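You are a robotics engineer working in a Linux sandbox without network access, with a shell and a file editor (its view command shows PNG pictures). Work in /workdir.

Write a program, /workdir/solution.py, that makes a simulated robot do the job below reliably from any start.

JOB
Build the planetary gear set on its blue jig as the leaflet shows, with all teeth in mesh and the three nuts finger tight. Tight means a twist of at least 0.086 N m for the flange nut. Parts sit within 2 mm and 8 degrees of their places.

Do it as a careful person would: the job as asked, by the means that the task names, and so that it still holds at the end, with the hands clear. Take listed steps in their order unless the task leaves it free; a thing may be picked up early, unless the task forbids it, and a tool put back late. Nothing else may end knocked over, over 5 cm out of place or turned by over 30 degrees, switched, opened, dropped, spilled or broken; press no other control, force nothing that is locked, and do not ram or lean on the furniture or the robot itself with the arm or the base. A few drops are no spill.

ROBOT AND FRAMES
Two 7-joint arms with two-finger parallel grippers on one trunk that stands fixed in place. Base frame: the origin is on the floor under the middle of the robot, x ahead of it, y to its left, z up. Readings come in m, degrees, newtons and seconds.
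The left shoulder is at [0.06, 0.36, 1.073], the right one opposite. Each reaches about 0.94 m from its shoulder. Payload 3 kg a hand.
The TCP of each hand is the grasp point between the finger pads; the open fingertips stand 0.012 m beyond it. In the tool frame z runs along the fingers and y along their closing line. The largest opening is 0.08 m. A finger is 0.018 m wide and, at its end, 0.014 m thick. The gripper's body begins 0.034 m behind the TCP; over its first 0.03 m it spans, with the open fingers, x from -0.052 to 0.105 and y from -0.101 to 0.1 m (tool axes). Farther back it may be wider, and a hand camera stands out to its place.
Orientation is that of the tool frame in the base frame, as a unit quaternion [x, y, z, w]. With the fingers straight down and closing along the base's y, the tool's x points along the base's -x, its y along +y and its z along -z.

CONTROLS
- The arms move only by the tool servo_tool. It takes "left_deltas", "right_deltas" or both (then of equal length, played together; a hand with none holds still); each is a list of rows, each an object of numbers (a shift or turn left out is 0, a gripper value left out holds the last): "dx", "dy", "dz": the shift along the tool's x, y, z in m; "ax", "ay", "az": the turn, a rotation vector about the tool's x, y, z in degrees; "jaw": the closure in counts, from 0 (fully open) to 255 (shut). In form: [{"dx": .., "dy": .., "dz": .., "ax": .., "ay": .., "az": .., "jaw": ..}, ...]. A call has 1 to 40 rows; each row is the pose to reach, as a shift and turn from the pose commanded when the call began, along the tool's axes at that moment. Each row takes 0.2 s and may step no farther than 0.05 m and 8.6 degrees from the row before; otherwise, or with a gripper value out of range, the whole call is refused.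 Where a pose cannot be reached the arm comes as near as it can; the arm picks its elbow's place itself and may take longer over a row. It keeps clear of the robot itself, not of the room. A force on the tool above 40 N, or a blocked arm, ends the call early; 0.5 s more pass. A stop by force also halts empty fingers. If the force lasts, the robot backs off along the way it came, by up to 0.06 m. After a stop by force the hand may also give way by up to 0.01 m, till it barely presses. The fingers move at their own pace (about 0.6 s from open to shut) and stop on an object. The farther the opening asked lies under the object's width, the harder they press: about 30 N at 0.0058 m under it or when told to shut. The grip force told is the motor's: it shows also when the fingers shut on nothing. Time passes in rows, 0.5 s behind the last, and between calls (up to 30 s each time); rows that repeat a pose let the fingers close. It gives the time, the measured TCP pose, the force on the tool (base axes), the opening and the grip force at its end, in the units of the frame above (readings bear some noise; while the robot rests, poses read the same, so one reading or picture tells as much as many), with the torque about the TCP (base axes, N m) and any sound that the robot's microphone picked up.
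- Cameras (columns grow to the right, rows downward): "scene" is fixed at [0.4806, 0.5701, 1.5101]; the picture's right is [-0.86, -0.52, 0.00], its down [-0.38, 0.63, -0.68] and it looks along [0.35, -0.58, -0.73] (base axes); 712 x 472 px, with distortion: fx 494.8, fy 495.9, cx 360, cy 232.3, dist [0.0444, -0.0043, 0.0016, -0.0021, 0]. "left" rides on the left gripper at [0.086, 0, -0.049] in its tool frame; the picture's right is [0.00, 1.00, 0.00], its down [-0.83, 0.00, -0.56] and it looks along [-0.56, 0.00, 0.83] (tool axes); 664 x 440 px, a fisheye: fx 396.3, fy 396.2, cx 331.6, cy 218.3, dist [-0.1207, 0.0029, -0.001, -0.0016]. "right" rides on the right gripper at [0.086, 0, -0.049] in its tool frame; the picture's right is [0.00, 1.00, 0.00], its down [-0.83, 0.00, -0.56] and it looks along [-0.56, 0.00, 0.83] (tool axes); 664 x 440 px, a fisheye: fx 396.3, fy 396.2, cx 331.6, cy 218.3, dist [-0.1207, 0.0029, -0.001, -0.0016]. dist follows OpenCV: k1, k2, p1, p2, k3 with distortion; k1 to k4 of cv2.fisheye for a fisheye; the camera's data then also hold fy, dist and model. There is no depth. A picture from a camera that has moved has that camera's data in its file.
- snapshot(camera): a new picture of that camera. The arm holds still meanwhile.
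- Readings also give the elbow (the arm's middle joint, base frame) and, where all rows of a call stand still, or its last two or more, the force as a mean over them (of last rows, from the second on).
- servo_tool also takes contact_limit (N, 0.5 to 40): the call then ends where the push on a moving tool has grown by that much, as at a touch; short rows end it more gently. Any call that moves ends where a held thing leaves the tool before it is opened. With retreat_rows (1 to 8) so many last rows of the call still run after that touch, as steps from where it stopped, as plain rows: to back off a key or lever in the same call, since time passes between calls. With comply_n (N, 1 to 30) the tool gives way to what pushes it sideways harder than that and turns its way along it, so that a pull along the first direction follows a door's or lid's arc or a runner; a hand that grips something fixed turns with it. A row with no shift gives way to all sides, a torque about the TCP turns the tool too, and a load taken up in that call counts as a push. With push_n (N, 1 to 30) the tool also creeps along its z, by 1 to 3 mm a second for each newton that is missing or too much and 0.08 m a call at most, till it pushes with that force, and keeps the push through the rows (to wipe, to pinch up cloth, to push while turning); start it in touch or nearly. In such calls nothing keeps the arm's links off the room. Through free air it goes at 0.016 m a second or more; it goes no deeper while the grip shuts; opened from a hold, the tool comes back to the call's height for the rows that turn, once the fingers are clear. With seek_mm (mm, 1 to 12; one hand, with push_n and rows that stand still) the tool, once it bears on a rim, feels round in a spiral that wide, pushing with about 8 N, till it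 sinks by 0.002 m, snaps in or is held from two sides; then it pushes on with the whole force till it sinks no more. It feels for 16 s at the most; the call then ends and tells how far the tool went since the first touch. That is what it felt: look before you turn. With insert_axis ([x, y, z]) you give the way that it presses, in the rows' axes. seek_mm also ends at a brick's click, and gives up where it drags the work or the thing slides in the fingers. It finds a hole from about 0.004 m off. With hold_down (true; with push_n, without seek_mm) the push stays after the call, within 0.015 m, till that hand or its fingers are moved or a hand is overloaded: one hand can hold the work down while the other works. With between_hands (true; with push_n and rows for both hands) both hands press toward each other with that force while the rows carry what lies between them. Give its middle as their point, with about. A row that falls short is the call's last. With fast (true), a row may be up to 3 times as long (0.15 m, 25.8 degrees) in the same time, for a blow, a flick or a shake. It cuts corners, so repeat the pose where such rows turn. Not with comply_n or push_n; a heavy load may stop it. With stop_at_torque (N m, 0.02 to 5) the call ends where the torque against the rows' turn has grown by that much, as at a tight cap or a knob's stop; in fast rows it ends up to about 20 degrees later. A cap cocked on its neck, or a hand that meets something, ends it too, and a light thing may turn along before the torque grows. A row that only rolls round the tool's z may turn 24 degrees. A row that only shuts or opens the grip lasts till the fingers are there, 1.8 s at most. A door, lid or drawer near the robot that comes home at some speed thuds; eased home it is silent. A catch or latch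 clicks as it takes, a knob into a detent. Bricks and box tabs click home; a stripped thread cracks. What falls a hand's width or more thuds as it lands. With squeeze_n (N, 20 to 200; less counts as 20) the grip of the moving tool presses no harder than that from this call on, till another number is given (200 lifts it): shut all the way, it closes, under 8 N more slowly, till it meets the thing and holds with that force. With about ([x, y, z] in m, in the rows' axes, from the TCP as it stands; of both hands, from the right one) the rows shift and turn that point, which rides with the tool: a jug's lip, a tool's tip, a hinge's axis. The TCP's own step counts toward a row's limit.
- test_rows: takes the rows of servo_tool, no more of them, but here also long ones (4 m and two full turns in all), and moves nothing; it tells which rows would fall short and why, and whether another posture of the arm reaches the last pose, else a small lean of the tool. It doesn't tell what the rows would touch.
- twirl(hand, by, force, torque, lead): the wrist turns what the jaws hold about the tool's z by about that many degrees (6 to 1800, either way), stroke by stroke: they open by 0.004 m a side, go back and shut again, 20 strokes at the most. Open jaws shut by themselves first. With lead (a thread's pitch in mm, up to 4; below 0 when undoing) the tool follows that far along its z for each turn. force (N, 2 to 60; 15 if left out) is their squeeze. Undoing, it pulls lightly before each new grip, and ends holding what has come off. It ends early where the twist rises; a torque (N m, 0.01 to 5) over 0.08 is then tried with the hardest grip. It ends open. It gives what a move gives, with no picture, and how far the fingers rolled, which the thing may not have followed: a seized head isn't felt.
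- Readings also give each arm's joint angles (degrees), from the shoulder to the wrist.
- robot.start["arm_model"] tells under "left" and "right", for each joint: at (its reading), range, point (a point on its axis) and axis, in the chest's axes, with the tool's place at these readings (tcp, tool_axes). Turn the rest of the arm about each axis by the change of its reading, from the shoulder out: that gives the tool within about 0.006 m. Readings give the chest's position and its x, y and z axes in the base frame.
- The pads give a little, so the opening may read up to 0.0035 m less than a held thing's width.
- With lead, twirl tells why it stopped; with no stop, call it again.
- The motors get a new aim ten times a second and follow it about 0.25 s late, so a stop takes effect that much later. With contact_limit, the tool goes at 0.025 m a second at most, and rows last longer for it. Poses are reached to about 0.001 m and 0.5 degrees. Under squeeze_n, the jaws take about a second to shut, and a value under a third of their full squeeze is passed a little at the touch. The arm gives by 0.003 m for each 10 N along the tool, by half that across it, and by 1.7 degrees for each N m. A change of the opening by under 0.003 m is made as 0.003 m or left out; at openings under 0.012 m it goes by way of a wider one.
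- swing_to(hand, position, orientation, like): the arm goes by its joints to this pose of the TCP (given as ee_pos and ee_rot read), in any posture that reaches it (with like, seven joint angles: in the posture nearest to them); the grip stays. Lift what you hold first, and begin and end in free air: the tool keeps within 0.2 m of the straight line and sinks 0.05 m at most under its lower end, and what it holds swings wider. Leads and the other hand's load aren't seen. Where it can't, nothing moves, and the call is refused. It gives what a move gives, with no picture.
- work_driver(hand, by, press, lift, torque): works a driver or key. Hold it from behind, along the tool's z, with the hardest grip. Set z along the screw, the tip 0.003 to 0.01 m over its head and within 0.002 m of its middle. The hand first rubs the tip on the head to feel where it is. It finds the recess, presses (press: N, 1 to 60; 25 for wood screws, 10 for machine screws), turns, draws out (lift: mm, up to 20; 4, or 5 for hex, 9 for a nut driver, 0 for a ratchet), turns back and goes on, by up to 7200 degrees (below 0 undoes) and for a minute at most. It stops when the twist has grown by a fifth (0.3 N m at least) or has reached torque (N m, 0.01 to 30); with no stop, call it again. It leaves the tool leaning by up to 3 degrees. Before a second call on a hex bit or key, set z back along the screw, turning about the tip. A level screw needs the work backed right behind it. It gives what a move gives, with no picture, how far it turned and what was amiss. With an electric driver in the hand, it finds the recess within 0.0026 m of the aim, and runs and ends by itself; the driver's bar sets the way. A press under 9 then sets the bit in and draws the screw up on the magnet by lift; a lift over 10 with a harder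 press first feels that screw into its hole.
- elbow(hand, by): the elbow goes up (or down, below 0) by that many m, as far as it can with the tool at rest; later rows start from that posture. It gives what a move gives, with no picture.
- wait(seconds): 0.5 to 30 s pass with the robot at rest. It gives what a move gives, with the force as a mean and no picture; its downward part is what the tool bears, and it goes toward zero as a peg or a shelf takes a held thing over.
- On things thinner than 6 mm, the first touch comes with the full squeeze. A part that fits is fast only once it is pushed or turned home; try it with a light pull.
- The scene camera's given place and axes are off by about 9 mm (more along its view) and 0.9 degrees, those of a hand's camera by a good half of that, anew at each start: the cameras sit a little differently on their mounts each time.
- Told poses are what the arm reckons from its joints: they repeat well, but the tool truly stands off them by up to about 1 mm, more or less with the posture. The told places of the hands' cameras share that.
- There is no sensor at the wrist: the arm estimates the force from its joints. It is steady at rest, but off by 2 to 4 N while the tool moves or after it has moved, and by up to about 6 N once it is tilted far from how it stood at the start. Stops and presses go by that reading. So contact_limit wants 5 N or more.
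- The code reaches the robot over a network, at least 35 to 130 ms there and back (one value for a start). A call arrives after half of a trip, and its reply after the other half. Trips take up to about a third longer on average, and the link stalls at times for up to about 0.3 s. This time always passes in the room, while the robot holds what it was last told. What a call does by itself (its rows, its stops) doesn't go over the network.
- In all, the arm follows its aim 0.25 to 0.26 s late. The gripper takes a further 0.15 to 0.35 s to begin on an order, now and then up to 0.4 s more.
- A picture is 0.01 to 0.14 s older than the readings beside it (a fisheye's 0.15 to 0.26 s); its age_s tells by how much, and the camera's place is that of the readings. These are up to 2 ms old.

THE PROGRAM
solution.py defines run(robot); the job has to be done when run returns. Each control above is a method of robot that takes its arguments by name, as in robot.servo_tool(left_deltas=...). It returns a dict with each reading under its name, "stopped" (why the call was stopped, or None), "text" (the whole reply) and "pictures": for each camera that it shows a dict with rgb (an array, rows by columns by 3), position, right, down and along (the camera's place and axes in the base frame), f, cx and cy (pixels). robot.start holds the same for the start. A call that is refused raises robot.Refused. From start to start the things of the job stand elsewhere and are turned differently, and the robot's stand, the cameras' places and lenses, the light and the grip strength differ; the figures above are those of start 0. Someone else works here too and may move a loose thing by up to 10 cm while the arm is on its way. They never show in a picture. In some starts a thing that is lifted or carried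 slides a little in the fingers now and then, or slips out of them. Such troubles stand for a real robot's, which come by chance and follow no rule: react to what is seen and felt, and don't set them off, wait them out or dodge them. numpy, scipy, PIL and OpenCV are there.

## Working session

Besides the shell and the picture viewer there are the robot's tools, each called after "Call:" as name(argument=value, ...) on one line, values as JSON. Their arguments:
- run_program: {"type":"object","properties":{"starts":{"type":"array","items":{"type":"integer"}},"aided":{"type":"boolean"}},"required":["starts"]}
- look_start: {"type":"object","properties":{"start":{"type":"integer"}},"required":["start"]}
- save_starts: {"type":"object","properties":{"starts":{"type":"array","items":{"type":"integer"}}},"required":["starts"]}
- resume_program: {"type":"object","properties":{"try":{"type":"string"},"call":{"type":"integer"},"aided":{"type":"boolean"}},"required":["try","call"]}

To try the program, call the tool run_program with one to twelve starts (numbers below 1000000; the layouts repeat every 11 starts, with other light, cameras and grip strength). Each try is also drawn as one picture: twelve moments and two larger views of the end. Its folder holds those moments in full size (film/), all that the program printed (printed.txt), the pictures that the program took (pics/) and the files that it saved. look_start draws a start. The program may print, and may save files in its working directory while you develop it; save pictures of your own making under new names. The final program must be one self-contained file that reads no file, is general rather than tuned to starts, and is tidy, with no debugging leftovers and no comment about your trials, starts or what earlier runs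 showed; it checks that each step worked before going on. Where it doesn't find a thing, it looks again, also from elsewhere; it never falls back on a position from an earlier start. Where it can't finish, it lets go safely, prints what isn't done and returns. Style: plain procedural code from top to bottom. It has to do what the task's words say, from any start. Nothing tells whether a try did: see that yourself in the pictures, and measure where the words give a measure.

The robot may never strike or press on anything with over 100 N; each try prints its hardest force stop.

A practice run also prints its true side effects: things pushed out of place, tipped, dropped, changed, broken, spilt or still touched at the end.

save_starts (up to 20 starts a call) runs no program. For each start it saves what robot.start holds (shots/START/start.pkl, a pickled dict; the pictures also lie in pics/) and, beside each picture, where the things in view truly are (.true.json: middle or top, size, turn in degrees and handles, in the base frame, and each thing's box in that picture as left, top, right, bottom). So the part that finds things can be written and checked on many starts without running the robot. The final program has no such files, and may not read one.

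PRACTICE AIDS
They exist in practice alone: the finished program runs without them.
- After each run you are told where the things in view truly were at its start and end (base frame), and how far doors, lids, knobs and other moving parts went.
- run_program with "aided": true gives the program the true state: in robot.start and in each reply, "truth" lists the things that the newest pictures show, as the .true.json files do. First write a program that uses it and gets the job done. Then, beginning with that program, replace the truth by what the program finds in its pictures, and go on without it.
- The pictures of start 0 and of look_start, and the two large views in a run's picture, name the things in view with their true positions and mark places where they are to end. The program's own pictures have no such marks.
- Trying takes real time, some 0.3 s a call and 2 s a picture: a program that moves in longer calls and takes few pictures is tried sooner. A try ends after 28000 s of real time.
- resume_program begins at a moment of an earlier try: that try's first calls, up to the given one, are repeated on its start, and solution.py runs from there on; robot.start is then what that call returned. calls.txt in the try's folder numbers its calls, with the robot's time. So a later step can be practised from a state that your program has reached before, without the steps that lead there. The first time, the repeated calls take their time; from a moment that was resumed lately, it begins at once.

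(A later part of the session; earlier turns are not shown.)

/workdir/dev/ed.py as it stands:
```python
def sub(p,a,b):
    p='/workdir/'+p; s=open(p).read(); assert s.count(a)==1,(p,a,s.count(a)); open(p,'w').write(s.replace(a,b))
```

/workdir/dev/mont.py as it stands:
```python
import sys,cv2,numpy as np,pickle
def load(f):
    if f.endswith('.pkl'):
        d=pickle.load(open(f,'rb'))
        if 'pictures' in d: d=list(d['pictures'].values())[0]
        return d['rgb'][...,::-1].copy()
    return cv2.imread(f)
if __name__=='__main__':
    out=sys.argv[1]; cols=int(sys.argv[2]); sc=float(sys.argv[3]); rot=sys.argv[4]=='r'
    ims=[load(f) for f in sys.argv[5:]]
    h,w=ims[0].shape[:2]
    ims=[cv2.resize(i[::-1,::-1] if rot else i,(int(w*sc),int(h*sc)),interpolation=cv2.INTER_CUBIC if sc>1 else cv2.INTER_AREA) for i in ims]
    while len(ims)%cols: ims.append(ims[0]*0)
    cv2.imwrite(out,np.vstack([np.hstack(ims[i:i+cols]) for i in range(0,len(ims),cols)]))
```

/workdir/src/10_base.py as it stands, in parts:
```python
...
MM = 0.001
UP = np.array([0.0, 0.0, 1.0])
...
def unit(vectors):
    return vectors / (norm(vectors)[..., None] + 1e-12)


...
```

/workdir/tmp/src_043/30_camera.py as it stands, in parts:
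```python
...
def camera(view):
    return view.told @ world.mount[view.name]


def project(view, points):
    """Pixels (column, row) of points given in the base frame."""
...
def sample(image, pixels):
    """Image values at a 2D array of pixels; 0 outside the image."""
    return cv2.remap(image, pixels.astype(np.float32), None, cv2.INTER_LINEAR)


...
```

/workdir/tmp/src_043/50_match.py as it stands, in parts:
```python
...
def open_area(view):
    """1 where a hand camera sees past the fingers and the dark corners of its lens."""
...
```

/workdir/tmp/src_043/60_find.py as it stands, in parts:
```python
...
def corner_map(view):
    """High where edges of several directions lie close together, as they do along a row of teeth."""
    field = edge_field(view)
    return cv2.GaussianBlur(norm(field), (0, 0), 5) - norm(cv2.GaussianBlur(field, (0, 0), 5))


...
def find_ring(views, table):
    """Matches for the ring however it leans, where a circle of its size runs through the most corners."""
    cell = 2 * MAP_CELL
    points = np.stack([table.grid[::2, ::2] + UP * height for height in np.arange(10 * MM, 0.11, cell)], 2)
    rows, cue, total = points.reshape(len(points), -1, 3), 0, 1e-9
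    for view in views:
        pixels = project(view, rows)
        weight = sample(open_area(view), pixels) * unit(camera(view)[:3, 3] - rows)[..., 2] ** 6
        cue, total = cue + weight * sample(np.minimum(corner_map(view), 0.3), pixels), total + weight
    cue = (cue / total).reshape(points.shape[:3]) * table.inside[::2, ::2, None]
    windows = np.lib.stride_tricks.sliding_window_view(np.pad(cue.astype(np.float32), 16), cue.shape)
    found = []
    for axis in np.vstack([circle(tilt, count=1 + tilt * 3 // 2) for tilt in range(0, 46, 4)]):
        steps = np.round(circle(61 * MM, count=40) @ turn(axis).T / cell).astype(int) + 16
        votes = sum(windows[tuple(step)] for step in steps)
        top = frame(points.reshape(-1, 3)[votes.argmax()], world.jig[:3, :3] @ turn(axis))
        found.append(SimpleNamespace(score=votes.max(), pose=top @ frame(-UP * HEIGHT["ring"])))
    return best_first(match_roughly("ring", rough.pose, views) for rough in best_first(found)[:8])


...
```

```bash
cd /workdir; cat src/10_base.py src/20_motion.py src/30_camera.py
```

```text
"""Build the planetary gear set on its jig, in the order of the leaflet.

Lengths are in metres and angles in degrees. Poses are 4 x 4 matrices in the base
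frame. A part's frame lies in the middle of its underside, with z along its axis.
The jig's frame lies in the middle of the plane that the gears rest on.
"""
from functools import lru_cache
from types import SimpleNamespace

import cv2
import numpy as np
from scipy import ndimage
from scipy.optimize import differential_evolution, least_squares
from scipy.spatial import cKDTree
from scipy.spatial.transform import Rotation

MM = 0.001
UP = np.array([0.0, 0.0, 1.0])
HANDS = ("left", "right")
CAMERAS = HANDS + ("scene",)
SIDE = {"left": 1, "right": -1}
SHOULDER = {hand: np.array([0.06, 0.36 * SIDE[hand], 1.073]) for hand in HANDS}
PARKING = {hand: np.array([0.45, 0.44 * SIDE[hand], 0]) for hand in HANDS}
FULL_GAP = 0.08
FINGERTIP = 12.3 * MM
CAMERA_PLACE = np.array([0.086, 0.0, -0.049])

# The jig; heights count from the plane that the gears rest on.
TABLE = -40 * MM
PIN_CIRCLE = 43.875 * MM
POST_TOP = 13 * MM

# On the table.
BOARD_THICKNESS = 8 * MM
PEG_TOP = 23 * MM
MAP_CELL = 2 * MM

# The parts, and the hub of the plate: radius, height and the turn after which they look the same.
RADIUS = {"washer": 19 * MM, "bearing": 9 * MM, "planet": 19 * MM, "sun": 29 * MM,
          "ring": 69 * MM, "plate": 54 * MM, "hub": 17 * MM, "nut": 8.5 * MM}
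HEIGHT = {"washer": 2 * MM, "bearing": 18 * MM, "planet": 18 * MM, "sun": 58 * MM,
          "ring": 18 * MM, "plate": 17 * MM, "hub": 17 * MM, "nut": 11 * MM}
PERIOD = {"washer": 1, "bearing": 1, "planet": 360 / 15, "sun": 360 / 24,
          "ring": 360 / 54, "plate": 120, "hub": 1, "nut": 60}
REVERSIBLE = ("washer", "bearing", "planet", "ring")
ORDER = ["washer"] + ["bearing"] * 3 + ["planet"] * 3 + ["sun", "ring", "plate"] + ["nut"] * 3

# The likeness from which a match counts as the part itself.
SURE = 0.72

# All that is known of the robot and the table; run() fills it in.
world = SimpleNamespace()


class Setback(Exception):
    """A step did not work out."""


# ---------------------------------------------------------------- geometry

def turn(vector):
    return Rotation.from_rotvec(vector, degrees=True).as_matrix()


def turn_vector(rotation):
    return Rotation.from_matrix(rotation).as_rotvec(degrees=True)


def spin(angle):
    return turn([0, 0, angle])


def heading(vector):
    return np.degrees(np.arctan2(vector[..., 1], vector[..., 0]))


def wrap(angle, period=360):
    return (angle + period / 2) % period - period / 2


def norm(vectors):
    return np.linalg.norm(vectors, axis=-1)


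def unit(vectors):
    return vectors / (norm(vectors)[..., None] + 1e-12)


def swing(start, end):
    """The shortest turn from one direction to another, as a rotation vector."""
    axis = np.cross(start, end)
    return unit(axis) * np.degrees(np.arctan2(norm(axis), np.sum(start * end, -1)))[..., None]


def frame(position=(0, 0, 0), rotation=np.eye(3)):
    pose = np.eye(4)
    pose[:3, :3], pose[:3, 3] = rotation, position
    return pose


def inverse(pose):
    return np.linalg.inv(pose)


def transform(pose, points):
    return np.asarray(points) @ pose[:3, :3].T + pose[:3, 3]


def shifted(pose, offset):
    return frame(offset) @ pose


def raised(pose, height):
    return shifted(pose, UP * height)


def at_height(pose, height):
    return raised(pose, height - pose[2, 3])


def nudged(pose, step):
    """The pose after a shift (mm) and a turn, both along its own axes."""
    return pose @ frame(np.asarray(step[:3]) * MM, turn(step[3:]))


def difference(pose, other):
    """The shift (mm) and the turn that nudge one pose onto another."""
    delta = inverse(pose) @ other
    return np.r_[delta[:3, 3] / MM, turn_vector(delta[:3, :3])]


def lean(pose):
    """How far a part is from upright."""
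    return norm(swing(UP, pose[:3, 2]))


def pointing_down(yaw, tilt=0.0):
    """A tool orientation: fingers down, then tilted about their closing line."""
    return spin(yaw) @ turn([0, tilt + 180, 0])


def circle(radius, height=0.0, count=48, middle=(0, 0)):
    angles = np.linspace(0, 2 * np.pi, count, endpoint=False)
    return np.c_[middle[0] + radius * np.cos(angles), middle[1] + radius * np.sin(angles),
                 np.full(count, height)]


# ---------------------------------------------------------------- moving

def call(control, **arguments):
    """Use a control of the robot and keep its readings."""
    try:
        reply = getattr(world.robot, control)(**arguments)
    except world.robot.Refused as refusal:
        raise Setback(f"{control} was refused: {refusal}")
    world.readings.update(reply)
    held = world.held
    if held and finger_gap(held.hand) < 0.6 * held.gap:
        world.held = None
        raise Setback(f"the {held.part.kind} slipped out of the fingers")
    return reply


def tool(hand):
    rotation = Rotation.from_quat(world.readings[hand + "_ee_rot"]).as_matrix()
    return frame(world.readings[hand + "_ee_pos"], rotation)


def finger_gap(hand):
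    return world.readings[hand + "_finger_gap"]


def jaw_counts(gap):
    return float(np.clip(255 * (1 - gap / FULL_GAP), 0, 255))


def outward(hand, point):
    """The heading from an arm's shoulder to a point."""
    return heading(point - SHOULDER[hand])


def nearer_hand(point):
    return min(HANDS, key=lambda hand: norm(point - SHOULDER[hand]))


def other_hand(hand):
    return HANDS[1 - HANDS.index(hand)]


def wrist_roll(hand, poses):
    """Split tool orientations into the roll from the wrist's mid range and a lean."""
    leaning = swing(-UP, poses[..., :3, 2])
    level = turn(-leaning) @ poses[..., :3, :3]
    middle = outward(hand, poses[..., :3, 3]) - 45 * SIDE[hand]
    return wrap(heading(-level[..., 0]) - middle), leaning


def spare_reach(hand, poses):
    """How much farther the arm could stretch at these tool poses; below 0 it can't get there."""
    upper_arm, forearm, wrist_offset, hand_length = 0.3266, 0.3928, 0.088, 0.207
    axis = poses[..., :3, 2]
    flange = poses[..., :3, 3] - hand_length * axis - SHOULDER[hand]
    across = flange - np.sum(flange * axis, -1)[..., None] * axis
    wrist = flange - wrist_offset * unit(across)
    length = norm(wrist)
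    corner = np.arccos(np.clip((forearm ** 2 + length ** 2 - upper_arm ** 2) / (2 * forearm * length), -1, 1))
    forearm_slope = np.degrees(corner - np.arcsin(wrist[..., 2] / length)) + 12
    tilt = np.degrees(np.arctan2(np.sum(axis[..., :2] * unit(wrist[..., :2]), -1), -axis[..., 2]))
    within_limits = (90 - forearm_slope - tilt > -26) & (abs(wrist_roll(hand, poses)[0]) < 158)
    clear_of_other_arm = norm((flange + SHOULDER[hand] - PARKING[other_hand(hand)])[..., :2]) > 0.3
    return np.where(within_limits & clear_of_other_arm & (length > 0.3), 0.714 - length, -1.0)


def servo(hand, poses, gap=None, **options):
    """Play tool poses as the rows of one call."""
    rows = []
    for pose in poses:
        values = difference(tool(hand), pose) * [MM, MM, MM, 1, 1, 1]
        rows.append(dict(zip(("dx", "dy", "dz", "ax", "ay", "az"), values.tolist())))
        if gap is not None:
            rows[-1]["jaw"] = jaw_counts(gap)
    return call("servo_tool", **{hand + "_deltas": rows}, **options)


def roll_tool(hand, angle):
    """Turn the tool about its own axis; above 0 is clockwise from behind."""
    angles = np.linspace(0, angle, int(abs(angle) / 21) + 2)[1:]
    call("servo_tool", **{hand + "_deltas": [{"az": value} for value in angles.tolist()]})


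def straight_path(hand, end, step):
    """Poses along a straight line, with the wrist rolling the way its joint allows.

    The ring hangs heavily to one side of the grip, so it is carried at half the pace.
    """
    start = tool(hand)
    (roll0, lean0), (roll1, lean1) = wrist_roll(hand, start), wrist_roll(hand, end)
    joint_roll = SIDE[hand] * (world.readings[hand + "_joint angles"][6] + 45)
    roll0 = joint_roll + wrap(roll0 - joint_roll)
    yaw0 = roll0 + outward(hand, start[:3, 3]) - 45 * SIDE[hand]
    yaw1 = roll1 + outward(hand, end[:3, 3]) - 45 * SIDE[hand]
    way = end[:3, 3] - start[:3, 3]
    pace = 0.5 if world.held and world.held.part.kind == "ring" and step > 5 * MM else 1
    count = int(np.ceil(max(norm(way) / step, np.hypot(yaw1 - yaw0, norm(lean1 - lean0)) / 7, 1) / pace))
    return [frame(start[:3, 3] + way * t,
                  turn(lean0 + (lean1 - lean0) * t) @ pointing_down(yaw0 + (yaw1 - yaw0) * t))
            for t in np.arange(1, count + 1) / count]


def arrived(hand, pose):
    error = difference(pose, tool(hand))
    return norm(error[:3]) < 8 and norm(error[3:]) < 4


def stands_over(hand, pose):
    """Whether the tool has not come all the way down to a pose."""
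    return tool(hand)[2, 3] - pose[2, 3] > 3 * MM


def move(hand, pose, gap=None, step=0.04, rest=0):
    follow(hand, straight_path(hand, pose, step), gap, step, rest)


def follow(hand, path, gap=None, step=0.02, rest=0):
    """Go along a path through free air, then stand still for `rest` rows."""
    for first in range(0, len(path), 22):
        rows = path[first:first + 22] + path[-1:] * rest * (first + 22 >= len(path))
        stopped = servo(hand, rows, gap)["stopped"]
        if not stopped and not arrived(hand, rows[-1]):
            stopped = servo(hand, straight_path(hand, rows[-1], step)[:40])["stopped"]
        if not arrived(hand, rows[-1]):
            world.stuck.add(hand)
            raise Setback(f"the {hand} hand was held up: {stopped or 'out of reach'}")


def settle(hand, pose, tolerance=0.3 * MM, tries=5):
    """Work off the small error that joint friction leaves after a move."""
    for _ in range(tries):
        now = tool(hand)
        offset = pose[:3, 3] - now[:3, 3]
        twist = turn_vector(pose[:3, :3] @ now[:3, :3].T)
        if norm(offset * [1, 1, 0.5]) < tolerance and norm(twist) < 0.6:
            return
        aim = frame(now[:3, 3] + 0.7 * offset, turn(0.7 * twist) @ now[:3, :3])
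        if arrived(hand, pose):
            servo(hand, [aim] * 2)
        elif lower(hand, pose) and not arrived(hand, pose):
            raise Setback(f"something is in the {hand} hand's way")


def lower(hand, pose, limit=8, step=2.5 * MM):
    """Go slowly down to a pose and tell whether the tool touched something on the way.

    The force reading can jump in free air, so a touch well short of the pose has to be felt twice.
    """
    for _ in range(2):
        stopped = servo(hand, straight_path(hand, pose, step)[:40], contact_limit=limit)["stopped"]
        if not stopped or not stands_over(hand, pose):
            break
    return bool(stopped)


def set_gap(hand, gap):
    servo(hand, [tool(hand)] * 2, gap)


def pause(hand):
    """Stand still until the hand camera's picture has caught up."""
    servo(hand, [tool(hand)])


def travel_height():
    return world.jig[2, 3] + 0.11


def rise(hand):
    """Go straight up, slowly at first, until the hand is above everything on the table."""
    start = tool(hand)
    missing = travel_height() - start[2, 3]
    if missing > 50 * MM:
        move(hand, raised(start, 21 * MM), step=7 * MM)
    if missing > 5 * MM:
        move(hand, raised(start, missing), step=25 * MM)


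def detour(hand, pose):
    """The corners that lead round the front of the leaflet on the way to a pose."""
    corners = []
    for end in (tool(hand), pose):
        beyond = transform(inverse(world.jig), end[:3, 3])[0] - 0.08
        if beyond > 0.04:
            corners.append(shifted(end, -beyond * world.jig[:3, 0]))
    return corners if norm((pose - tool(hand))[:2, 3]) > 0.03 else []


def cross(hand, pose, gap=None, rest=0):
    for corner in detour(hand, pose):
        move(hand, corner, gap)
    move(hand, pose, gap, rest=rest)


def park(hand):
    """Take an arm back to its own side."""
    pose = frame(PARKING[hand] + UP * (travel_height() + 0.12), pointing_down(0))
    if norm(tool(hand)[:3, 3] - pose[:3, 3]) > 0.02:
        rise(hand)
        cross(hand, pose)


def unwind(hand):
    """If an arm was held up or its elbow has wandered, swing it back into its usual posture, above the leaflet."""
    if hand not in world.stuck and abs(world.readings[hand + "_joint angles"][2]) < 45:
        return
    world.stuck.discard(hand)
    height, start = travel_height() + 0.22, tool(hand)
    rise(hand)
    drawn_back = shifted(start, -0.1 * spin(outward(hand, start[:3, 3]))[:, 0])
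    servo(hand, straight_path(hand, raised(drawn_back, height - start[2, 3]), 0.03))
    call("swing_to", hand=hand, position=(PARKING[hand] + [0.05, 0, height]).tolist(), orientation=[0, 1, 0, 0],
         like=[0, 0, 0, 125, 0, 55, 0])


def travel(hand, pose, gap=None, rest=2):
    """Go to a pose over the top of the things on the table, with the other arm out of the way."""
    park(other_hand(hand))
    rise(hand)
    if pose[2, 3] < travel_height() - 5 * MM:
        cross(hand, at_height(pose, travel_height()), gap)
    cross(hand, pose, gap, rest)


# ---------------------------------------------------------------- pictures

def make_view(name, picture):
    """A picture with its camera's data and, for a hand camera, the state of that hand."""
    left, _, right = np.linalg.svd(np.c_[picture["right"], picture["down"], picture["along"]])
    rgb = picture["rgb"].astype(np.float32)
    view = SimpleNamespace(name=name, lens=picture, told=frame(picture["position"], left @ right),
                           colour=cv2.GaussianBlur(rgb, (0, 0), 1.0), tool=None, gap=None,
                           blockers=[(part.kind, part.pose) for part in world.built])
    if name in HANDS:
        view.tool, view.gap = tool(name), finger_gap(name)
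        view.told[:3, 3] = transform(view.tool, CAMERA_PLACE)
    return view


def look(name):
    return make_view(name, call("snapshot", camera=name)["pictures"][name])


def camera(view):
    return view.told @ world.mount[view.name]


def project(view, points):
    """Pixels (column, row) of points given in the base frame."""
    local = transform(inverse(camera(view)), points)
    x, y, z = local[..., 0], local[..., 1], local[..., 2]
    lens, k = view.lens, view.lens["dist"]
    if lens["model"] == "fisheye":
        radius = np.hypot(x, y) + 1e-12
        angle = np.minimum(np.arctan2(radius, z), 1.45)
        square = angle ** 2
        scale = angle * (1 + square * (k[0] + square * (k[1] + square * (k[2] + square * k[3])))) / radius
        u, v = x * scale, y * scale
    else:
        x, y = np.clip([x, y] / np.maximum(z, 1e-3), -1.5, 1.5)
        square = x ** 2 + y ** 2
        scale = 1 + square * (k[0] + square * (k[1] + square * k[4]))
        u = x * scale + 2 * k[2] * x * y + k[3] * (square + 2 * x * x)
        v = y * scale + 2 * k[3] * x * y + k[2] * (square + 2 * y * y)
    return np.stack([lens["cx"] + lens["f"] * u, lens["cy"] + lens["fy"] * v], -1)


def sample(image, pixels):
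    """Image values at a 2D array of pixels; 0 outside the image."""
    return cv2.remap(image, pixels.astype(np.float32), None, cv2.INTER_LINEAR)


def warmth(colour):
    """Above 0 for bronze, below 0 for blue."""
    return (colour[..., 0] - colour[..., 2]) / (colour.sum(-1) + 30)


def level_grid(pose, half_x, half_y, cell):
    x, y = np.meshgrid(np.arange(-half_x, half_x + cell / 2, cell),
                       np.arange(-half_y, half_y + cell / 2, cell), indexing="ij")
    return transform(pose, np.stack([x, y, np.zeros_like(x)], -1))


def ring_mean(image, inner, outer, cell):
    """The mean of an image over a ring round each of its cells."""
    count = int(outer / cell)
    radius = np.hypot(*np.mgrid[-count:count + 1, -count:count + 1]) * cell
    kernel = ((radius >= inner) & (radius <= outer)).astype(np.float32)
    return cv2.filter2D(image.astype(np.float32), -1, kernel / kernel.sum(), borderType=cv2.BORDER_CONSTANT)


def viewpoint(hand, target, height, roll=0.0, slant=34.0):
    """A tool pose, `height` over a target, whose camera sees the target at `slant` from the vertical.

    With no roll the camera looks away from the shoulder. Out of reach, the pose is drawn back.
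    """
    yaw = outward(hand, target) + roll
    ahead = CAMERA_PLACE[0] - (height - CAMERA_PLACE[2]) * np.tan(np.radians(slant))
    pose = frame(target + UP * height + spin(yaw)[:, 0] * ahead, pointing_down(yaw))
    for _ in range(60):
        if spare_reach(hand, pose) > 4 * MM or norm((pose[:3, 3] - SHOULDER[hand])[:2]) < 0.6:
            break
        pose = shifted(pose, -5 * MM * spin(yaw - roll)[:, 0])
    return pose


def spot_jig(views, around, half_size, heights, cell):
    """The middle of the likeliest blue ring with a dark inside."""
    best = (-1.0, None)
    for height in heights:
        grid = level_grid(frame([around[0], around[1], height]), half_size, half_size, cell)
        score = 0
        for view in views:
            colour = sample(view.colour, project(view, grid))
            blue = warmth(colour) < -0.08
            score = score + ring_mean(blue, 0.061, 0.072, cell) - ring_mean(blue, 0, 0.056, cell)
            score = score - ring_mean(blue, 0.13, 0.14, cell)
        index = np.unravel_index(score.argmax(), score.shape)
        best = max(best, (score[index], grid[index]), key=lambda entry: entry[0])
    return best[1]


def pin_heading(views, middle):
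    """The heading of one of the pins, from the bronze washers round their feet."""
    score = np.zeros(120)
    rings = middle + circle(PIN_CIRCLE, count=360)[:, None] + circle(9.5 * MM, count=16)
    for view in views:
        bronze = warmth(sample(view.colour, project(view, rings))) > 0.18
        score += bronze.mean(1).reshape(3, 120).sum(0)
    return float(ndimage.gaussian_filter1d(score, 4, mode="wrap").argmax())
```

```bash
cd /workdir; cat src/40_models.py src/50_match.py src/55_calib.py
```

```text
# ---------------------------------------------------------------- shapes (in mm)

def disc(radius, middle=(0, 0), corners=64):
    return circle(radius, 0, corners, middle)[:, :2]


def repeated(outline, times):
    """A closed outline made of one piece that is repeated round the axis."""
    return np.vstack([np.asarray(outline) @ spin(360 * k / times)[:2, :2].T for k in range(times)])


def toothed(teeth, flank):
    """A gear's outline from (radius, half width) pairs that run from a tooth's foot to its tip."""
    return repeated([(x, -y) for x, y in flank] + list(flank[::-1]), teeth)


def layers(kind):
    """A thing as a stack of (outline, holes, bottom, top)."""
    pins = disc(PIN_CIRCLE / MM, corners=3)
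    arm = [(11, -19)] + [pins[0] + spin(angle)[:2, 0] * 10 for angle in np.linspace(-75, 75, 11)]
    return {
        "washer": [(disc(18.5), [disc(8.2)], 0, 2)],
        "bearing": [(disc(8.6), [disc(6.2)], 0, 18)],
        "planet": [(toothed(15, [(14.4, 1.2), (17, 0.9), (18.6, 0.3)]), [disc(9.2)], 0, 18)],
        "sun": [(toothed(24, [(24.5, 1.3), (27, 1.0), (28.9, 0.3)]), [], 0, 18),
                (disc(12), [], 18, 35.5), (disc(10.5), [], 35.5, 58)],
        "ring": [(disc(68.7), [toothed(54, [(63.6, 1.9), (58.7, 0.4)])], 0, 18)],
        "plate": [(repeated(arm, 3), [disc(12.5)] + [disc(4.4, pin) for pin in pins], 0, 5),
                  (disc(17), [disc(12.5)], 5, 17)],
        "hub": [(disc(17), [disc(12.5)], 5, 17)],
        "nut": [(disc(8.5), [], 0, 1.5), (disc(7.4, corners=6), [], 1.5, 8.5), (disc(6.1), [disc(4)], 8.5, 11)],
    }[kind]


def along_outline(outline, height, spacing):
    """Evenly spaced points on a closed outline, each with its direction, as rows of six."""
    closed = np.vstack([outline, outline[:1]])
    sides = np.diff(closed, axis=0)
    run_length = np.r_[0, np.cumsum(norm(sides))]
    stations = np.arange(spacing / 2, run_length[-1], spacing)
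    side = np.searchsorted(run_length, stations) - 1
    direction = unit(sides[side])
    points = closed[side] + direction * (stations - run_length[side])[:, None]
    return np.c_[points * MM, np.full(len(side), height * MM), direction, np.zeros(len(side))]


@lru_cache(None)
def edges(kind):
    """The sharp edges of a thing."""
    if kind == "jig":
        washers = [along_outline(disc(12, pin), 0, 1.5) for pin in disc(PIN_CIRCLE / MM, corners=3)]
        return np.vstack(washers + [along_outline(disc(60.75), 0, 3)])
    spacing = {"ring": 2.3, "plate": 2.0, "hub": 2.0, "sun": 1.7}.get(kind, 1.2)
    return np.vstack([along_outline(line, height, spacing)
                      for outline, holes, bottom, top in layers(kind)
                      for line in [outline] + holes for height in (bottom, top)
                      if height == top or line is outline and len(line) <= 64])


@lru_cache(None)
def solid(kind):
    """A thing as half-millimetre cells [z, y, x], with its axis in the middle."""
    cells = np.zeros((120, 301, 301), bool)
    for outline, holes, bottom, top in layers(kind):
        section = np.zeros(cells.shape[1:], np.uint8)
        cv2.fillPoly(section, [np.round(line * 2 + 150).astype(np.int32) for line in [outline] + holes], 1)
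        cells[int(2 * bottom) + 1:int(2 * top)] |= cv2.erode(section, np.ones((3, 3))) > 0
    return cells


def hand_boxes(gap):
    """The hand as boxes (low corner, high corner) in the tool's frame, the fingers first."""
    half = gap / 2 / MM
    finger = np.array([[(-9, half, -9), (9, half + 14, FINGERTIP / MM)],
                       [(-10, half + 2, -20), (10, half + 20, -9)],
                       [(-11, half + 2, -36), (11, half + 27, -20)]])
    body = [[(-20, -101, -44), (20, 101, -34)], [(-25, -102, -66), (25, 102, -44)],
            [(-32, -104, -110), (32, 104, -66)],
            [(-52, -22, -90), (-28, 22, -37)], [(73, -15, -85), (107, 15, -44)],
            [(-55, -55, -260), (55, 55, -110)]]
    return np.concatenate([finger, np.sort(finger * [1, -1, 1], axis=1), body]) * MM


# ---------------------------------------------------------------- matching shapes to pictures

def open_area(view):
    """1 where a hand camera sees past the fingers and the dark corners of its lens."""
    if not hasattr(view, "open"):
        area = np.zeros(view.colour.shape[:2], np.uint8)
        cv2.circle(area, (int(view.lens["cx"]), int(view.lens["cy"])), int(0.52 * area.shape[1]), 1, -1)
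        area[:3], area[-3:], area[:, :3], area[:, -3:] = 0, 0, 0, 0
        for box in hand_boxes(view.gap)[:6]:
            corners = np.stack(np.meshgrid(*box.T), -1).reshape(-1, 3)
            pixels = project(view, transform(view.tool, corners))
            cv2.fillConvexPoly(area, cv2.convexHull(np.round(pixels).astype(np.int32)), 0)
        view.open = area
    return view.open


def edge_field(view):
    """The direction of the edge at each pixel as a doubled angle, fading out where there is only grain."""
    if not hasattr(view, "field"):
        down, right = np.gradient(view.colour, axis=(0, 1))
        energy = (right ** 2 + down ** 2).sum(-1)
        doubled = np.dstack([(right ** 2 - down ** 2).sum(-1), 2 * (right * down).sum(-1)])
        view.strength = energy / (energy + 6 * np.median(energy))
        level = 0.5 * (energy + cv2.GaussianBlur(energy, (0, 0), 2.5)) + 6 * np.median(energy)
        view.field = doubled / level[..., None]
    return view.field


def behind_jig(points, eye):
    """Which points the jig's drum hides from an eye."""
    back = inverse(world.jig)
    points, eye = transform(back, points), transform(back, eye)
    crossing = points + (eye - points) * (-points[..., 2] / (eye[2] - points[..., 2]))[..., None]
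    return (points[..., 2] < -8 * MM) & (np.minimum(norm(crossing[..., :2]), norm(points[..., :2])) < 0.073)


def flanks(kind, eye):
    """Lines along a round part: its two outlines and, seen from the side, its needles, splines or teeth."""
    steepness = abs(unit(eye)[2])
    if steepness >= {"bearing": 0.94, "sun": 0.94, "planet": 0.5}.get(kind, 0):
        return np.zeros((0, 6))
    radius, bottom, top = {"bearing": (8.7, 2, 17), "sun": (10.5, 37, 57), "planet": (18.4, 1.5, 17)}[kind]
    angles = np.array([-87, 87] + [-40, -20, 0, 20, 40] * int(steepness < 0.5))
    angles, heights = np.meshgrid(np.radians(heading(eye) + angles), np.arange(bottom, top, 1.2))
    points = np.c_[radius * np.cos(angles.ravel()), radius * np.sin(angles.ravel()), heights.ravel()]
    return np.c_[points * MM, np.tile(UP, (len(points), 1))]


def hidden_by(kind, pose, points, eye):
    """Which points a part hides from an eye."""
    back = inverse(pose)
    points, eye = transform(back, points), transform(back, eye)
    rays = points[:, None] / MM + unit(eye - points)[:, None] * np.r_[1, 1.5, 2, 3, 4, 6:64:4][:, None]
    x, y, z = np.clip(np.round(rays * 2 + [150, 150, 0]), 0, [300, 300, 119]).astype(int).T
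    return solid(kind)[z, y, x].any(0)


def visible_edges(kind, pose, view):
    """The edges of a thing at this pose that a view can show; faces seen edge-on count for little."""
    eye = camera(view)[:3, 3]
    local_eye = transform(inverse(pose), eye)
    edge_on = abs(unit(local_eye - UP * 10 * MM)[2]) < 0.35 and kind not in ("bearing", "nut")
    lines = np.vstack([edges(kind)[::5 if edge_on else 1], flanks(kind, local_eye)])
    points = transform(pose, lines[:, :3])
    seen = sample(open_area(view), project(view, points)[None])[0] > 0
    if kind in RADIUS:
        seen &= ~hidden_by(kind, pose, points, eye) & ~behind_jig(points, eye)
    for other, where in view.blockers:
        if other != kind and norm(where[:3, 3] - pose[:3, 3]) < 0.1:
            seen &= ~hidden_by(other, where, points, eye)
    return lines[seen]


def edge_pixels(view, pose, lines):
    """Where edges lie in a picture, and their normals there."""
    pixels = project(view, transform(pose, lines[:, :3]))
    tangent = unit(project(view, transform(pose, lines[:, :3] + 0.1 * MM * lines[:, 3:])) - pixels)
    return pixels, tangent[:, ::-1] * [1, -1]


def agreement(kind, pose, views, offsets=np.zeros((1, 3))):
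    """How well the pictures' edges run along those of a thing (0 to about 1), for each shift of its pose."""
    total, count = np.zeros(len(offsets)), 0
    for view in views:
        lines = visible_edges(kind, pose, view)
        if len(lines):
            pixels, normal = edge_pixels(view, pose, lines)
            moved = project(view, transform(pose, lines[:, :3]) + MM * np.eye(3)[:, None])
            places = pixels + np.tensordot(offsets / MM, moved - pixels, 1)
            doubled = np.c_[normal[:, 0] ** 2 - normal[:, 1] ** 2, 2 * normal[:, 0] * normal[:, 1]]
            total += sample(edge_field(view), places).reshape(len(offsets), -1) @ doubled.ravel()
            count += len(lines)
    return total / max(count, min(0.7 * len(edges(kind)), 120))


def offset_grid(half_size, step):
    return level_grid(np.eye(4), half_size, half_size, step).reshape(-1, 3)


def search(kind, poses, views, offsets, keep=1):
    """The best few of these poses, each at its best shift."""
    found = []
    for pose in poses:
        scores = agreement(kind, pose, views, offsets)
        found.append((scores.max(), shifted(pose, offsets[scores.argmax()])))
    return sorted(found, key=lambda entry: -entry[0])[:keep]


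def nearest_edges(view, pixels, normal, span, by_hue):
    """How far along each normal the picture's edge lies, and how clear it is."""
    steps = np.arange(-span - 0.5, span + 0.51, 0.25)
    places = pixels[:, None] + steps[:, None] * normal[:, None]
    colour = cv2.remap(view.colour, places.astype(np.float32), None, cv2.INTER_CUBIC)
    change = colour[:, 4:] - colour[:, :-4]
    slope = abs(change[..., 0] - change[..., 2]) if by_hue else norm(change)
    doubled = np.c_[normal[:, 0] ** 2 - normal[:, 1] ** 2, 2 * normal[:, 0] * normal[:, 1]]
    aligned = np.clip((sample(edge_field(view), places[:, 2:-2]) * doubled[:, None]).sum(-1), 0, 1)
    peaks = slope >= ndimage.maximum_filter1d(slope, 7, axis=1)
    peaks[:, [0, -1]] = False
    merit = peaks * np.sqrt(slope) * aligned * (1 - 0.5 * (steps[2:-2] / span) ** 2)
    rows, best = np.arange(len(pixels)), merit.argmax(1)
    return steps[2:-2][best], (aligned * peaks)[rows, best]


def fit(kind, pose, views, spread, prior=None, axes=np.eye(4), spans=(4, 3, 2, 2)):
    """Pull a pose onto the pictures' edges.

    `spread` says how far it is expected to lie from `prior`, in mm and degrees along `axes`,
    a frame that rides on the thing.
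    """
    def stepped(step):
        return nudged(pose @ axes, step) @ inverse(axes)

    prior = pose if prior is None else prior
    for span in spans:
        rows, errors, weights = [np.zeros((0, 6))], [[]], [[]]
        for view in views:
            lines = visible_edges(kind, pose, view)
            if len(lines):
                pixels, normal = edge_pixels(view, pose, lines)
                error, weight = nearest_edges(view, pixels, normal, span, kind in ("jig", "washer"))
                moved = [project(view, transform(stepped(step), lines[:, :3])) for step in 0.1 * np.eye(6)]
                rows.append(((moved - pixels) * normal).sum(-1).T / 0.1)
                errors.append(error)
                weights.append(weight)
        rows, errors, weights = np.vstack(rows), np.concatenate(errors), np.concatenate(weights)
        pull = difference(pose @ axes, prior @ axes)
        stiffness = 2.0 / np.square(spread)
        step = np.zeros(6)
        for scale in (span, span / 2, span / 3, span / 3):
            trust = weights / (1 + ((errors - rows @ step) / scale) ** 2) ** 2
            step = np.linalg.solve(rows.T @ (rows * trust[:, None]) + np.diag(stiffness),
                                   rows.T @ (trust * errors) + stiffness * pull)
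        pose = stepped(step)
    return agreement(kind, pose, views)[0], pose


# ---------------------------------------------------------------- the jig and the cameras

def jig_in_view(view):
    """The jig's pose as a single picture shows it, and how well that matches."""
    middles, pixels = circle(PIN_CIRCLE, count=3), []
    for middle in middles:
        grid = level_grid(world.jig @ frame(middle), 0.04, 0.04, 0.5 * MM)
        bronze = warmth(sample(view.colour, project(view, grid))) > 0.15
        score = ring_mean(bronze, 7 * MM, 12 * MM, 0.5 * MM) - ring_mean(bronze, 12.5 * MM, 16 * MM, 0.5 * MM)
        pixels.append(project(view, grid.reshape(-1, 3)[score.argmax()]))

    def misfit(step):
        seen = project(view, transform(nudged(world.jig, step), middles))
        return np.r_[(seen - pixels).ravel(), step / [10, 10, 10, 1, 1, 2]]

    rough = nudged(world.jig, least_squares(misfit, np.zeros(6), loss="soft_l1").x)
    return fit("jig", rough, [view], [9, 9, 9, 2, 2, 2], spans=(8, 5, 3, 2, 2))


def calibrate(views, height_spread):
    """Find the jig's pose and how the hand cameras really sit on their mounts."""
    sightings = []
    for view in views:
        score, pose = jig_in_view(view)
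        if score > 0.55:
            sightings.append((view, inverse(camera(view)) @ pose))
    if any(sum(view.name == hand for view, _ in sightings) < 3 for hand in {view.name for view in views}):
        raise Setback("the jig does not show clearly")

    def unpack(values):
        jig = nudged(world.jig, np.r_[values[:3], 0, 0, values[3]])
        return jig, {"left": nudged(np.eye(4), values[4:10]), "right": nudged(np.eye(4), values[10:])}

    def misfit(values):
        jig, mount = unpack(values)
        errors = [values / np.r_[50, 50, height_spread / MM, 10, ([4] * 3 + [0.5] * 3) * 2]]
        for view, seen in sightings:
            errors.append(difference(jig, view.told @ mount[view.name] @ seen) / ([0.3] * 3 + [0.2] * 3))
        return np.concatenate(errors)

    world.jig, mount = unpack(least_squares(misfit, np.zeros(16), loss="soft_l1", f_scale=2).x)
    world.mount.update(mount)
    for view in views:
        del view.open
```

```bash
cd /workdir; sed -n 395,447p runs/046_start103/calls.txt | awk '{printf "%s/%s/%s ", $1,$2,substr($4,1,4)}'; echo; ls runs/046_start103/pics/*.png | tail -30 | head -13; P=runs/046_start103/pics; python3 dev/mont.py tmp/m.png 2 1 n $P/462_left.png $P/464_left.png $P/469_left.png $P/478_left.png $P/488_left.png $P/492_left.png
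```

```text
395/587.2/serv 396/589.8/serv 397/591.1/serv 398/592.5/serv 399/593.9/serv 400/596.0/serv 401/599.6/serv 402/600.8/serv 403/602.3/serv 404/604.9/serv 405/605.8/serv 406/606.8/serv 407/609.7/serv 408/611.3/serv 409/613.8/serv 410/613.8/snap 411/614.7/serv 412/619.6/serv 413/623.4/serv 414/623.4/snap 415/626.9/serv 416/626.9/snap 417/628.1/serv 418/630.4/serv 419/631.2/serv 420/631.2/snap 421/632.3/serv 422/633.2/serv 423/636.0/serv 424/637.3/serv 425/639.3/serv 426/642.3/serv 427/647.2/serv 428/648.7/serv 429/648.8/snap 430/649.9/serv 431/650.9/serv 432/655.2/serv 433/656.2/serv 434/657.1/serv 435/658.3/serv 436/659.6/serv 437/662.0/serv 438/662.0/snap 439/663.3/serv 440/664.8/serv 441/665.9/serv 442/666.0/snap 443/666.9/serv 444/669.6/serv 445/670.8/serv 446/670.8/snap 447/671.8/serv 
runs/046_start103/pics/427_right.png
runs/046_start103/pics/430_right.png
runs/046_start103/pics/433_right.png
runs/046_start103/pics/437_right.png
runs/046_start103/pics/458_right.png
runs/046_start103/pics/462_left.png
runs/046_start103/pics/464_left.png
runs/046_start103/pics/469_left.png
runs/046_start103/pics/478_left.png
runs/046_start103/pics/488_left.png
runs/046_start103/pics/492_left.png
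runs/046_start103/pics/496_left.png
runs/046_start103/pics/499_left.png
```

View /workdir/tmp/m.png

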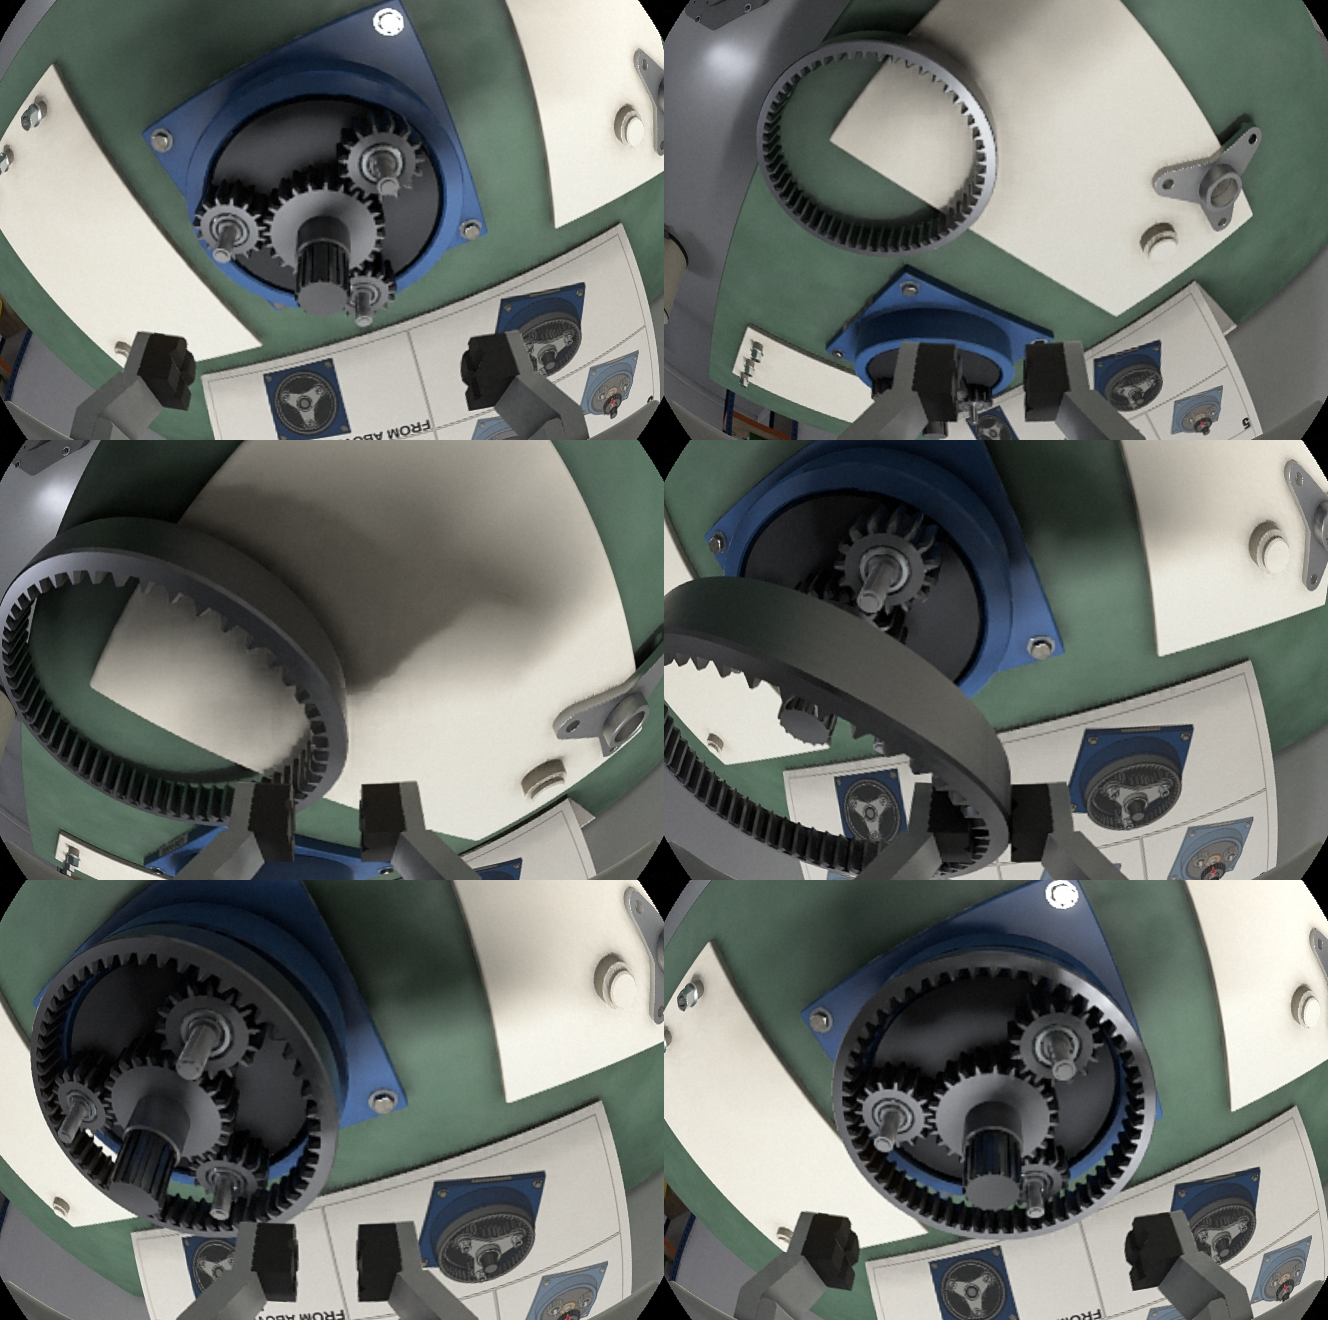

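```bash
cd /workdir; cat > tmp/e.py <<'E'
exec(open('dev/ed.py').read())
sub('src/60_find.py','''    points = np.stack([table.grid[::2, ::2] + UP * height for height in np.arange(10 * MM, 0.11, cell)], 2)
    rows, cue, total = points.reshape(len(points), -1, 3), 0, 1e-9
    for view in views:
        pixels = project(view, rows)
        weight = sample(open_area(view), pixels) * unit(camera(view)[:3, 3] - rows)[..., 2] ** 6
        cue, total = cue + weight * sample(np.minimum(corner_map(view), 0.3), pixels), total + weight
    cue = (cue / total).reshape(points.shape[:3]) * table.inside[::2, ::2, None]
''','''    points = np.stack([table.grid[::2, ::2] + UP * height for height in np.arange(10 * MM, 0.11, cell)], 2)
    cue, total = np.zeros(points.shape[:3]), np.full(points.shape[:3], 1e-9)
    for view in views:
        corners, eye = np.minimum(corner_map(view), 0.3), camera(view)[:3, 3]
        for row, section in enumerate(points):
            pixels = project(view, section)
            weight = sample(open_area(view), pixels) * unit(eye - section)[..., 2] ** 6
            cue[row] += weight * sample(corners, pixels)
            total[row] += weight
    cue *= table.inside[::2, ::2, None] / total
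''')
sub('src/50_match.py','''def edge_field(view):
    """The direction of the edge at each pixel as a doubled angle, fading out where there is only grain."""
    if not hasattr(view, "field"):
        down, right = np.gradient(view.colour, axis=(0, 1))
        energy = (right ** 2 + down ** 2).sum(-1)
        doubled = np.dstack([(right ** 2 - down ** 2).sum(-1), 2 * (right * down).sum(-1)])
        view.strength = energy / (energy + 6 * np.median(energy))
''','''def edge_strength(view):
    """Near 1 on edges and near 0 where there is only grain."""
    energy = np.square(np.gradient(view.colour, axis=(0, 1))).sum((0, -1))
    return energy / (energy + 6 * np.median(energy))


def edge_field(view):
    """The direction of the edge at each pixel as a doubled angle, fading out where there is only grain."""
    if not hasattr(view, "field"):
        down, right = np.gradient(view.colour, axis=(0, 1))
        energy = (right ** 2 + down ** 2).sum(-1)
        doubled = np.dstack([(right ** 2 - down ** 2).sum(-1), 2 * (right * down).sum(-1)])
''')
sub('src/60_find.py','view.strength','edge_strength(view)')
E
python3 tmp/e.py; grep -n "strength" src/*; sed -i 's/^for kind in (.washer.*/for kind in ():/' tmp/mem.py; python3 tmp/mem.py runs/044_start92 17; cat dev/build.sh dev/final.sh tmp/stop10.py dev/stop.py dev/notight.py
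```

```text
src/50_match.py:17:def edge_strength(view):
src/60_find.py:19:        cues = np.dstack([corners, edge_strength(view), warmth(view.colour) > 0.18]).astype(np.float32)
base 97
load before 0 peak 80 after 76 MB; rss 182 max 182; 0.3 s
map before 76 peak 171 after 138 MB; rss 274 max 299; 1.9 s
furn before 138 peak 140 after 138 MB; rss 274 max 299; 0.0 s
parts before 138 peak 224 after 211 MB; rss 305 max 305; 12.4 s
13
ring before 211 peak 277 after 211 MB; rss 305 max 352; 16.7 s
[(np.float64(1.34), array([610.2, 164.1, 745.2])), (np.float64(1.34), array([610.2, 164.1, 745.2])), (np.float64(1.34), array([610.3, 164.1, 745.2]))]
cand before 211 peak 224 after 211 MB; rss 305 max 352; 1.9 s
cd /workdir; cat src/*.py dev/hook.py dev/watch.py $@ > solution.py; python3 -c "import ast;ast.parse(open('solution.py').read())"
cd /workdir; python3 - <<'P'
import glob
open('solution.py','w').write('\n\n\n'.join(open(f).read().strip('\n') for f in sorted(glob.glob('src/*.py')))+'\n')
P
python3 -c "import ast;ast.parse(open('solution.py').read())"; wc -l solution.py
_sl = steps_left
def steps_left():
    return _sl() if len(world.built) < STOP_AT else []
def withdraw(*a): pass
STOP_AT = 10
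_sl = steps_left
def steps_left():
    return _sl() if len(world.built) < STOP_AT else []
def withdraw(*a): pass
def tighten(nut): nut.loose = False
```

```bash
cd /workdir; bash dev/build.sh tmp/stop10.py
```

```text
(no output)
```

Call:
run_program(starts=[103], aided=true)

```text
start 103: the program ran to its end; ended at 710 s after 467 calls; force stops 0; side effects: none; picture: runs/047_start103/film.png
truly, at the start (base frame, m): bronze thrust washer middle [0.833, -0.247, 0.759], turned -90.0 degrees; needle bearing middle [0.869, 0.074, 0.749], turned 158.0 degrees; planet gear middle [0.623, -0.021, 0.749], turned -126.0 degrees; needle bearing middle [0.628, 0.053, 0.749], turned -80.0 degrees; planet gear middle [0.679, -0.142, 0.757], turned 60.0 degrees; needle bearing middle [0.815, -0.332, 0.749], turned -77.0 degrees; planet gear middle [0.745, -0.229, 0.757], turned 44.0 degrees; sun gear middle [0.93, -0.306, 0.769], turned 22.0 degrees; ring gear middle [0.61, 0.163, 0.755], turned 83.0 degrees; three-armed plate middle [0.803, 0.288, 0.756], turned -107.0 degrees; flange nut middle [0.615, -0.129, 0.763], turned -90.0 degrees; flange nut middle [0.615, -0.195, 0.763], turned -90.0 degrees; flange nut middle [0.615, -0.261, 0.763], turned -90.0 degrees; parts board middle [0.728, 0.231, 0.751], turned -91.0 degrees; parts board middle [0.735, -0.195, 0.751], turned -90.0 degrees
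truly, at the end (base frame, m): planet gear middle [0.738, 0.052, 0.789], turned -164.0 degrees; planet gear middle [0.804, 0.015, 0.789], turned 126.0 degrees; planet gear middle [0.738, -0.023, 0.789], turned 52.0 degrees; sun gear middle [0.76, 0.015, 0.809], turned -17.0 degrees; ring gear middle [0.76, 0.015, 0.789], turned -42.0 degrees; three-armed plate middle [0.771, 0.015, 0.807], turned -90.0 degrees; flange nut middle [0.615, -0.129, 0.763], turned -90.0 degrees; flange nut middle [0.615, -0.195, 0.763], turned -90.0 degrees; flange nut middle [0.615, -0.261, 0.763], turned -90.0 degrees
Setback: the bearing slipped out of the fingers.
Setback: the planet is no longer where it was.
The gear set is built and its nuts are tight.
```

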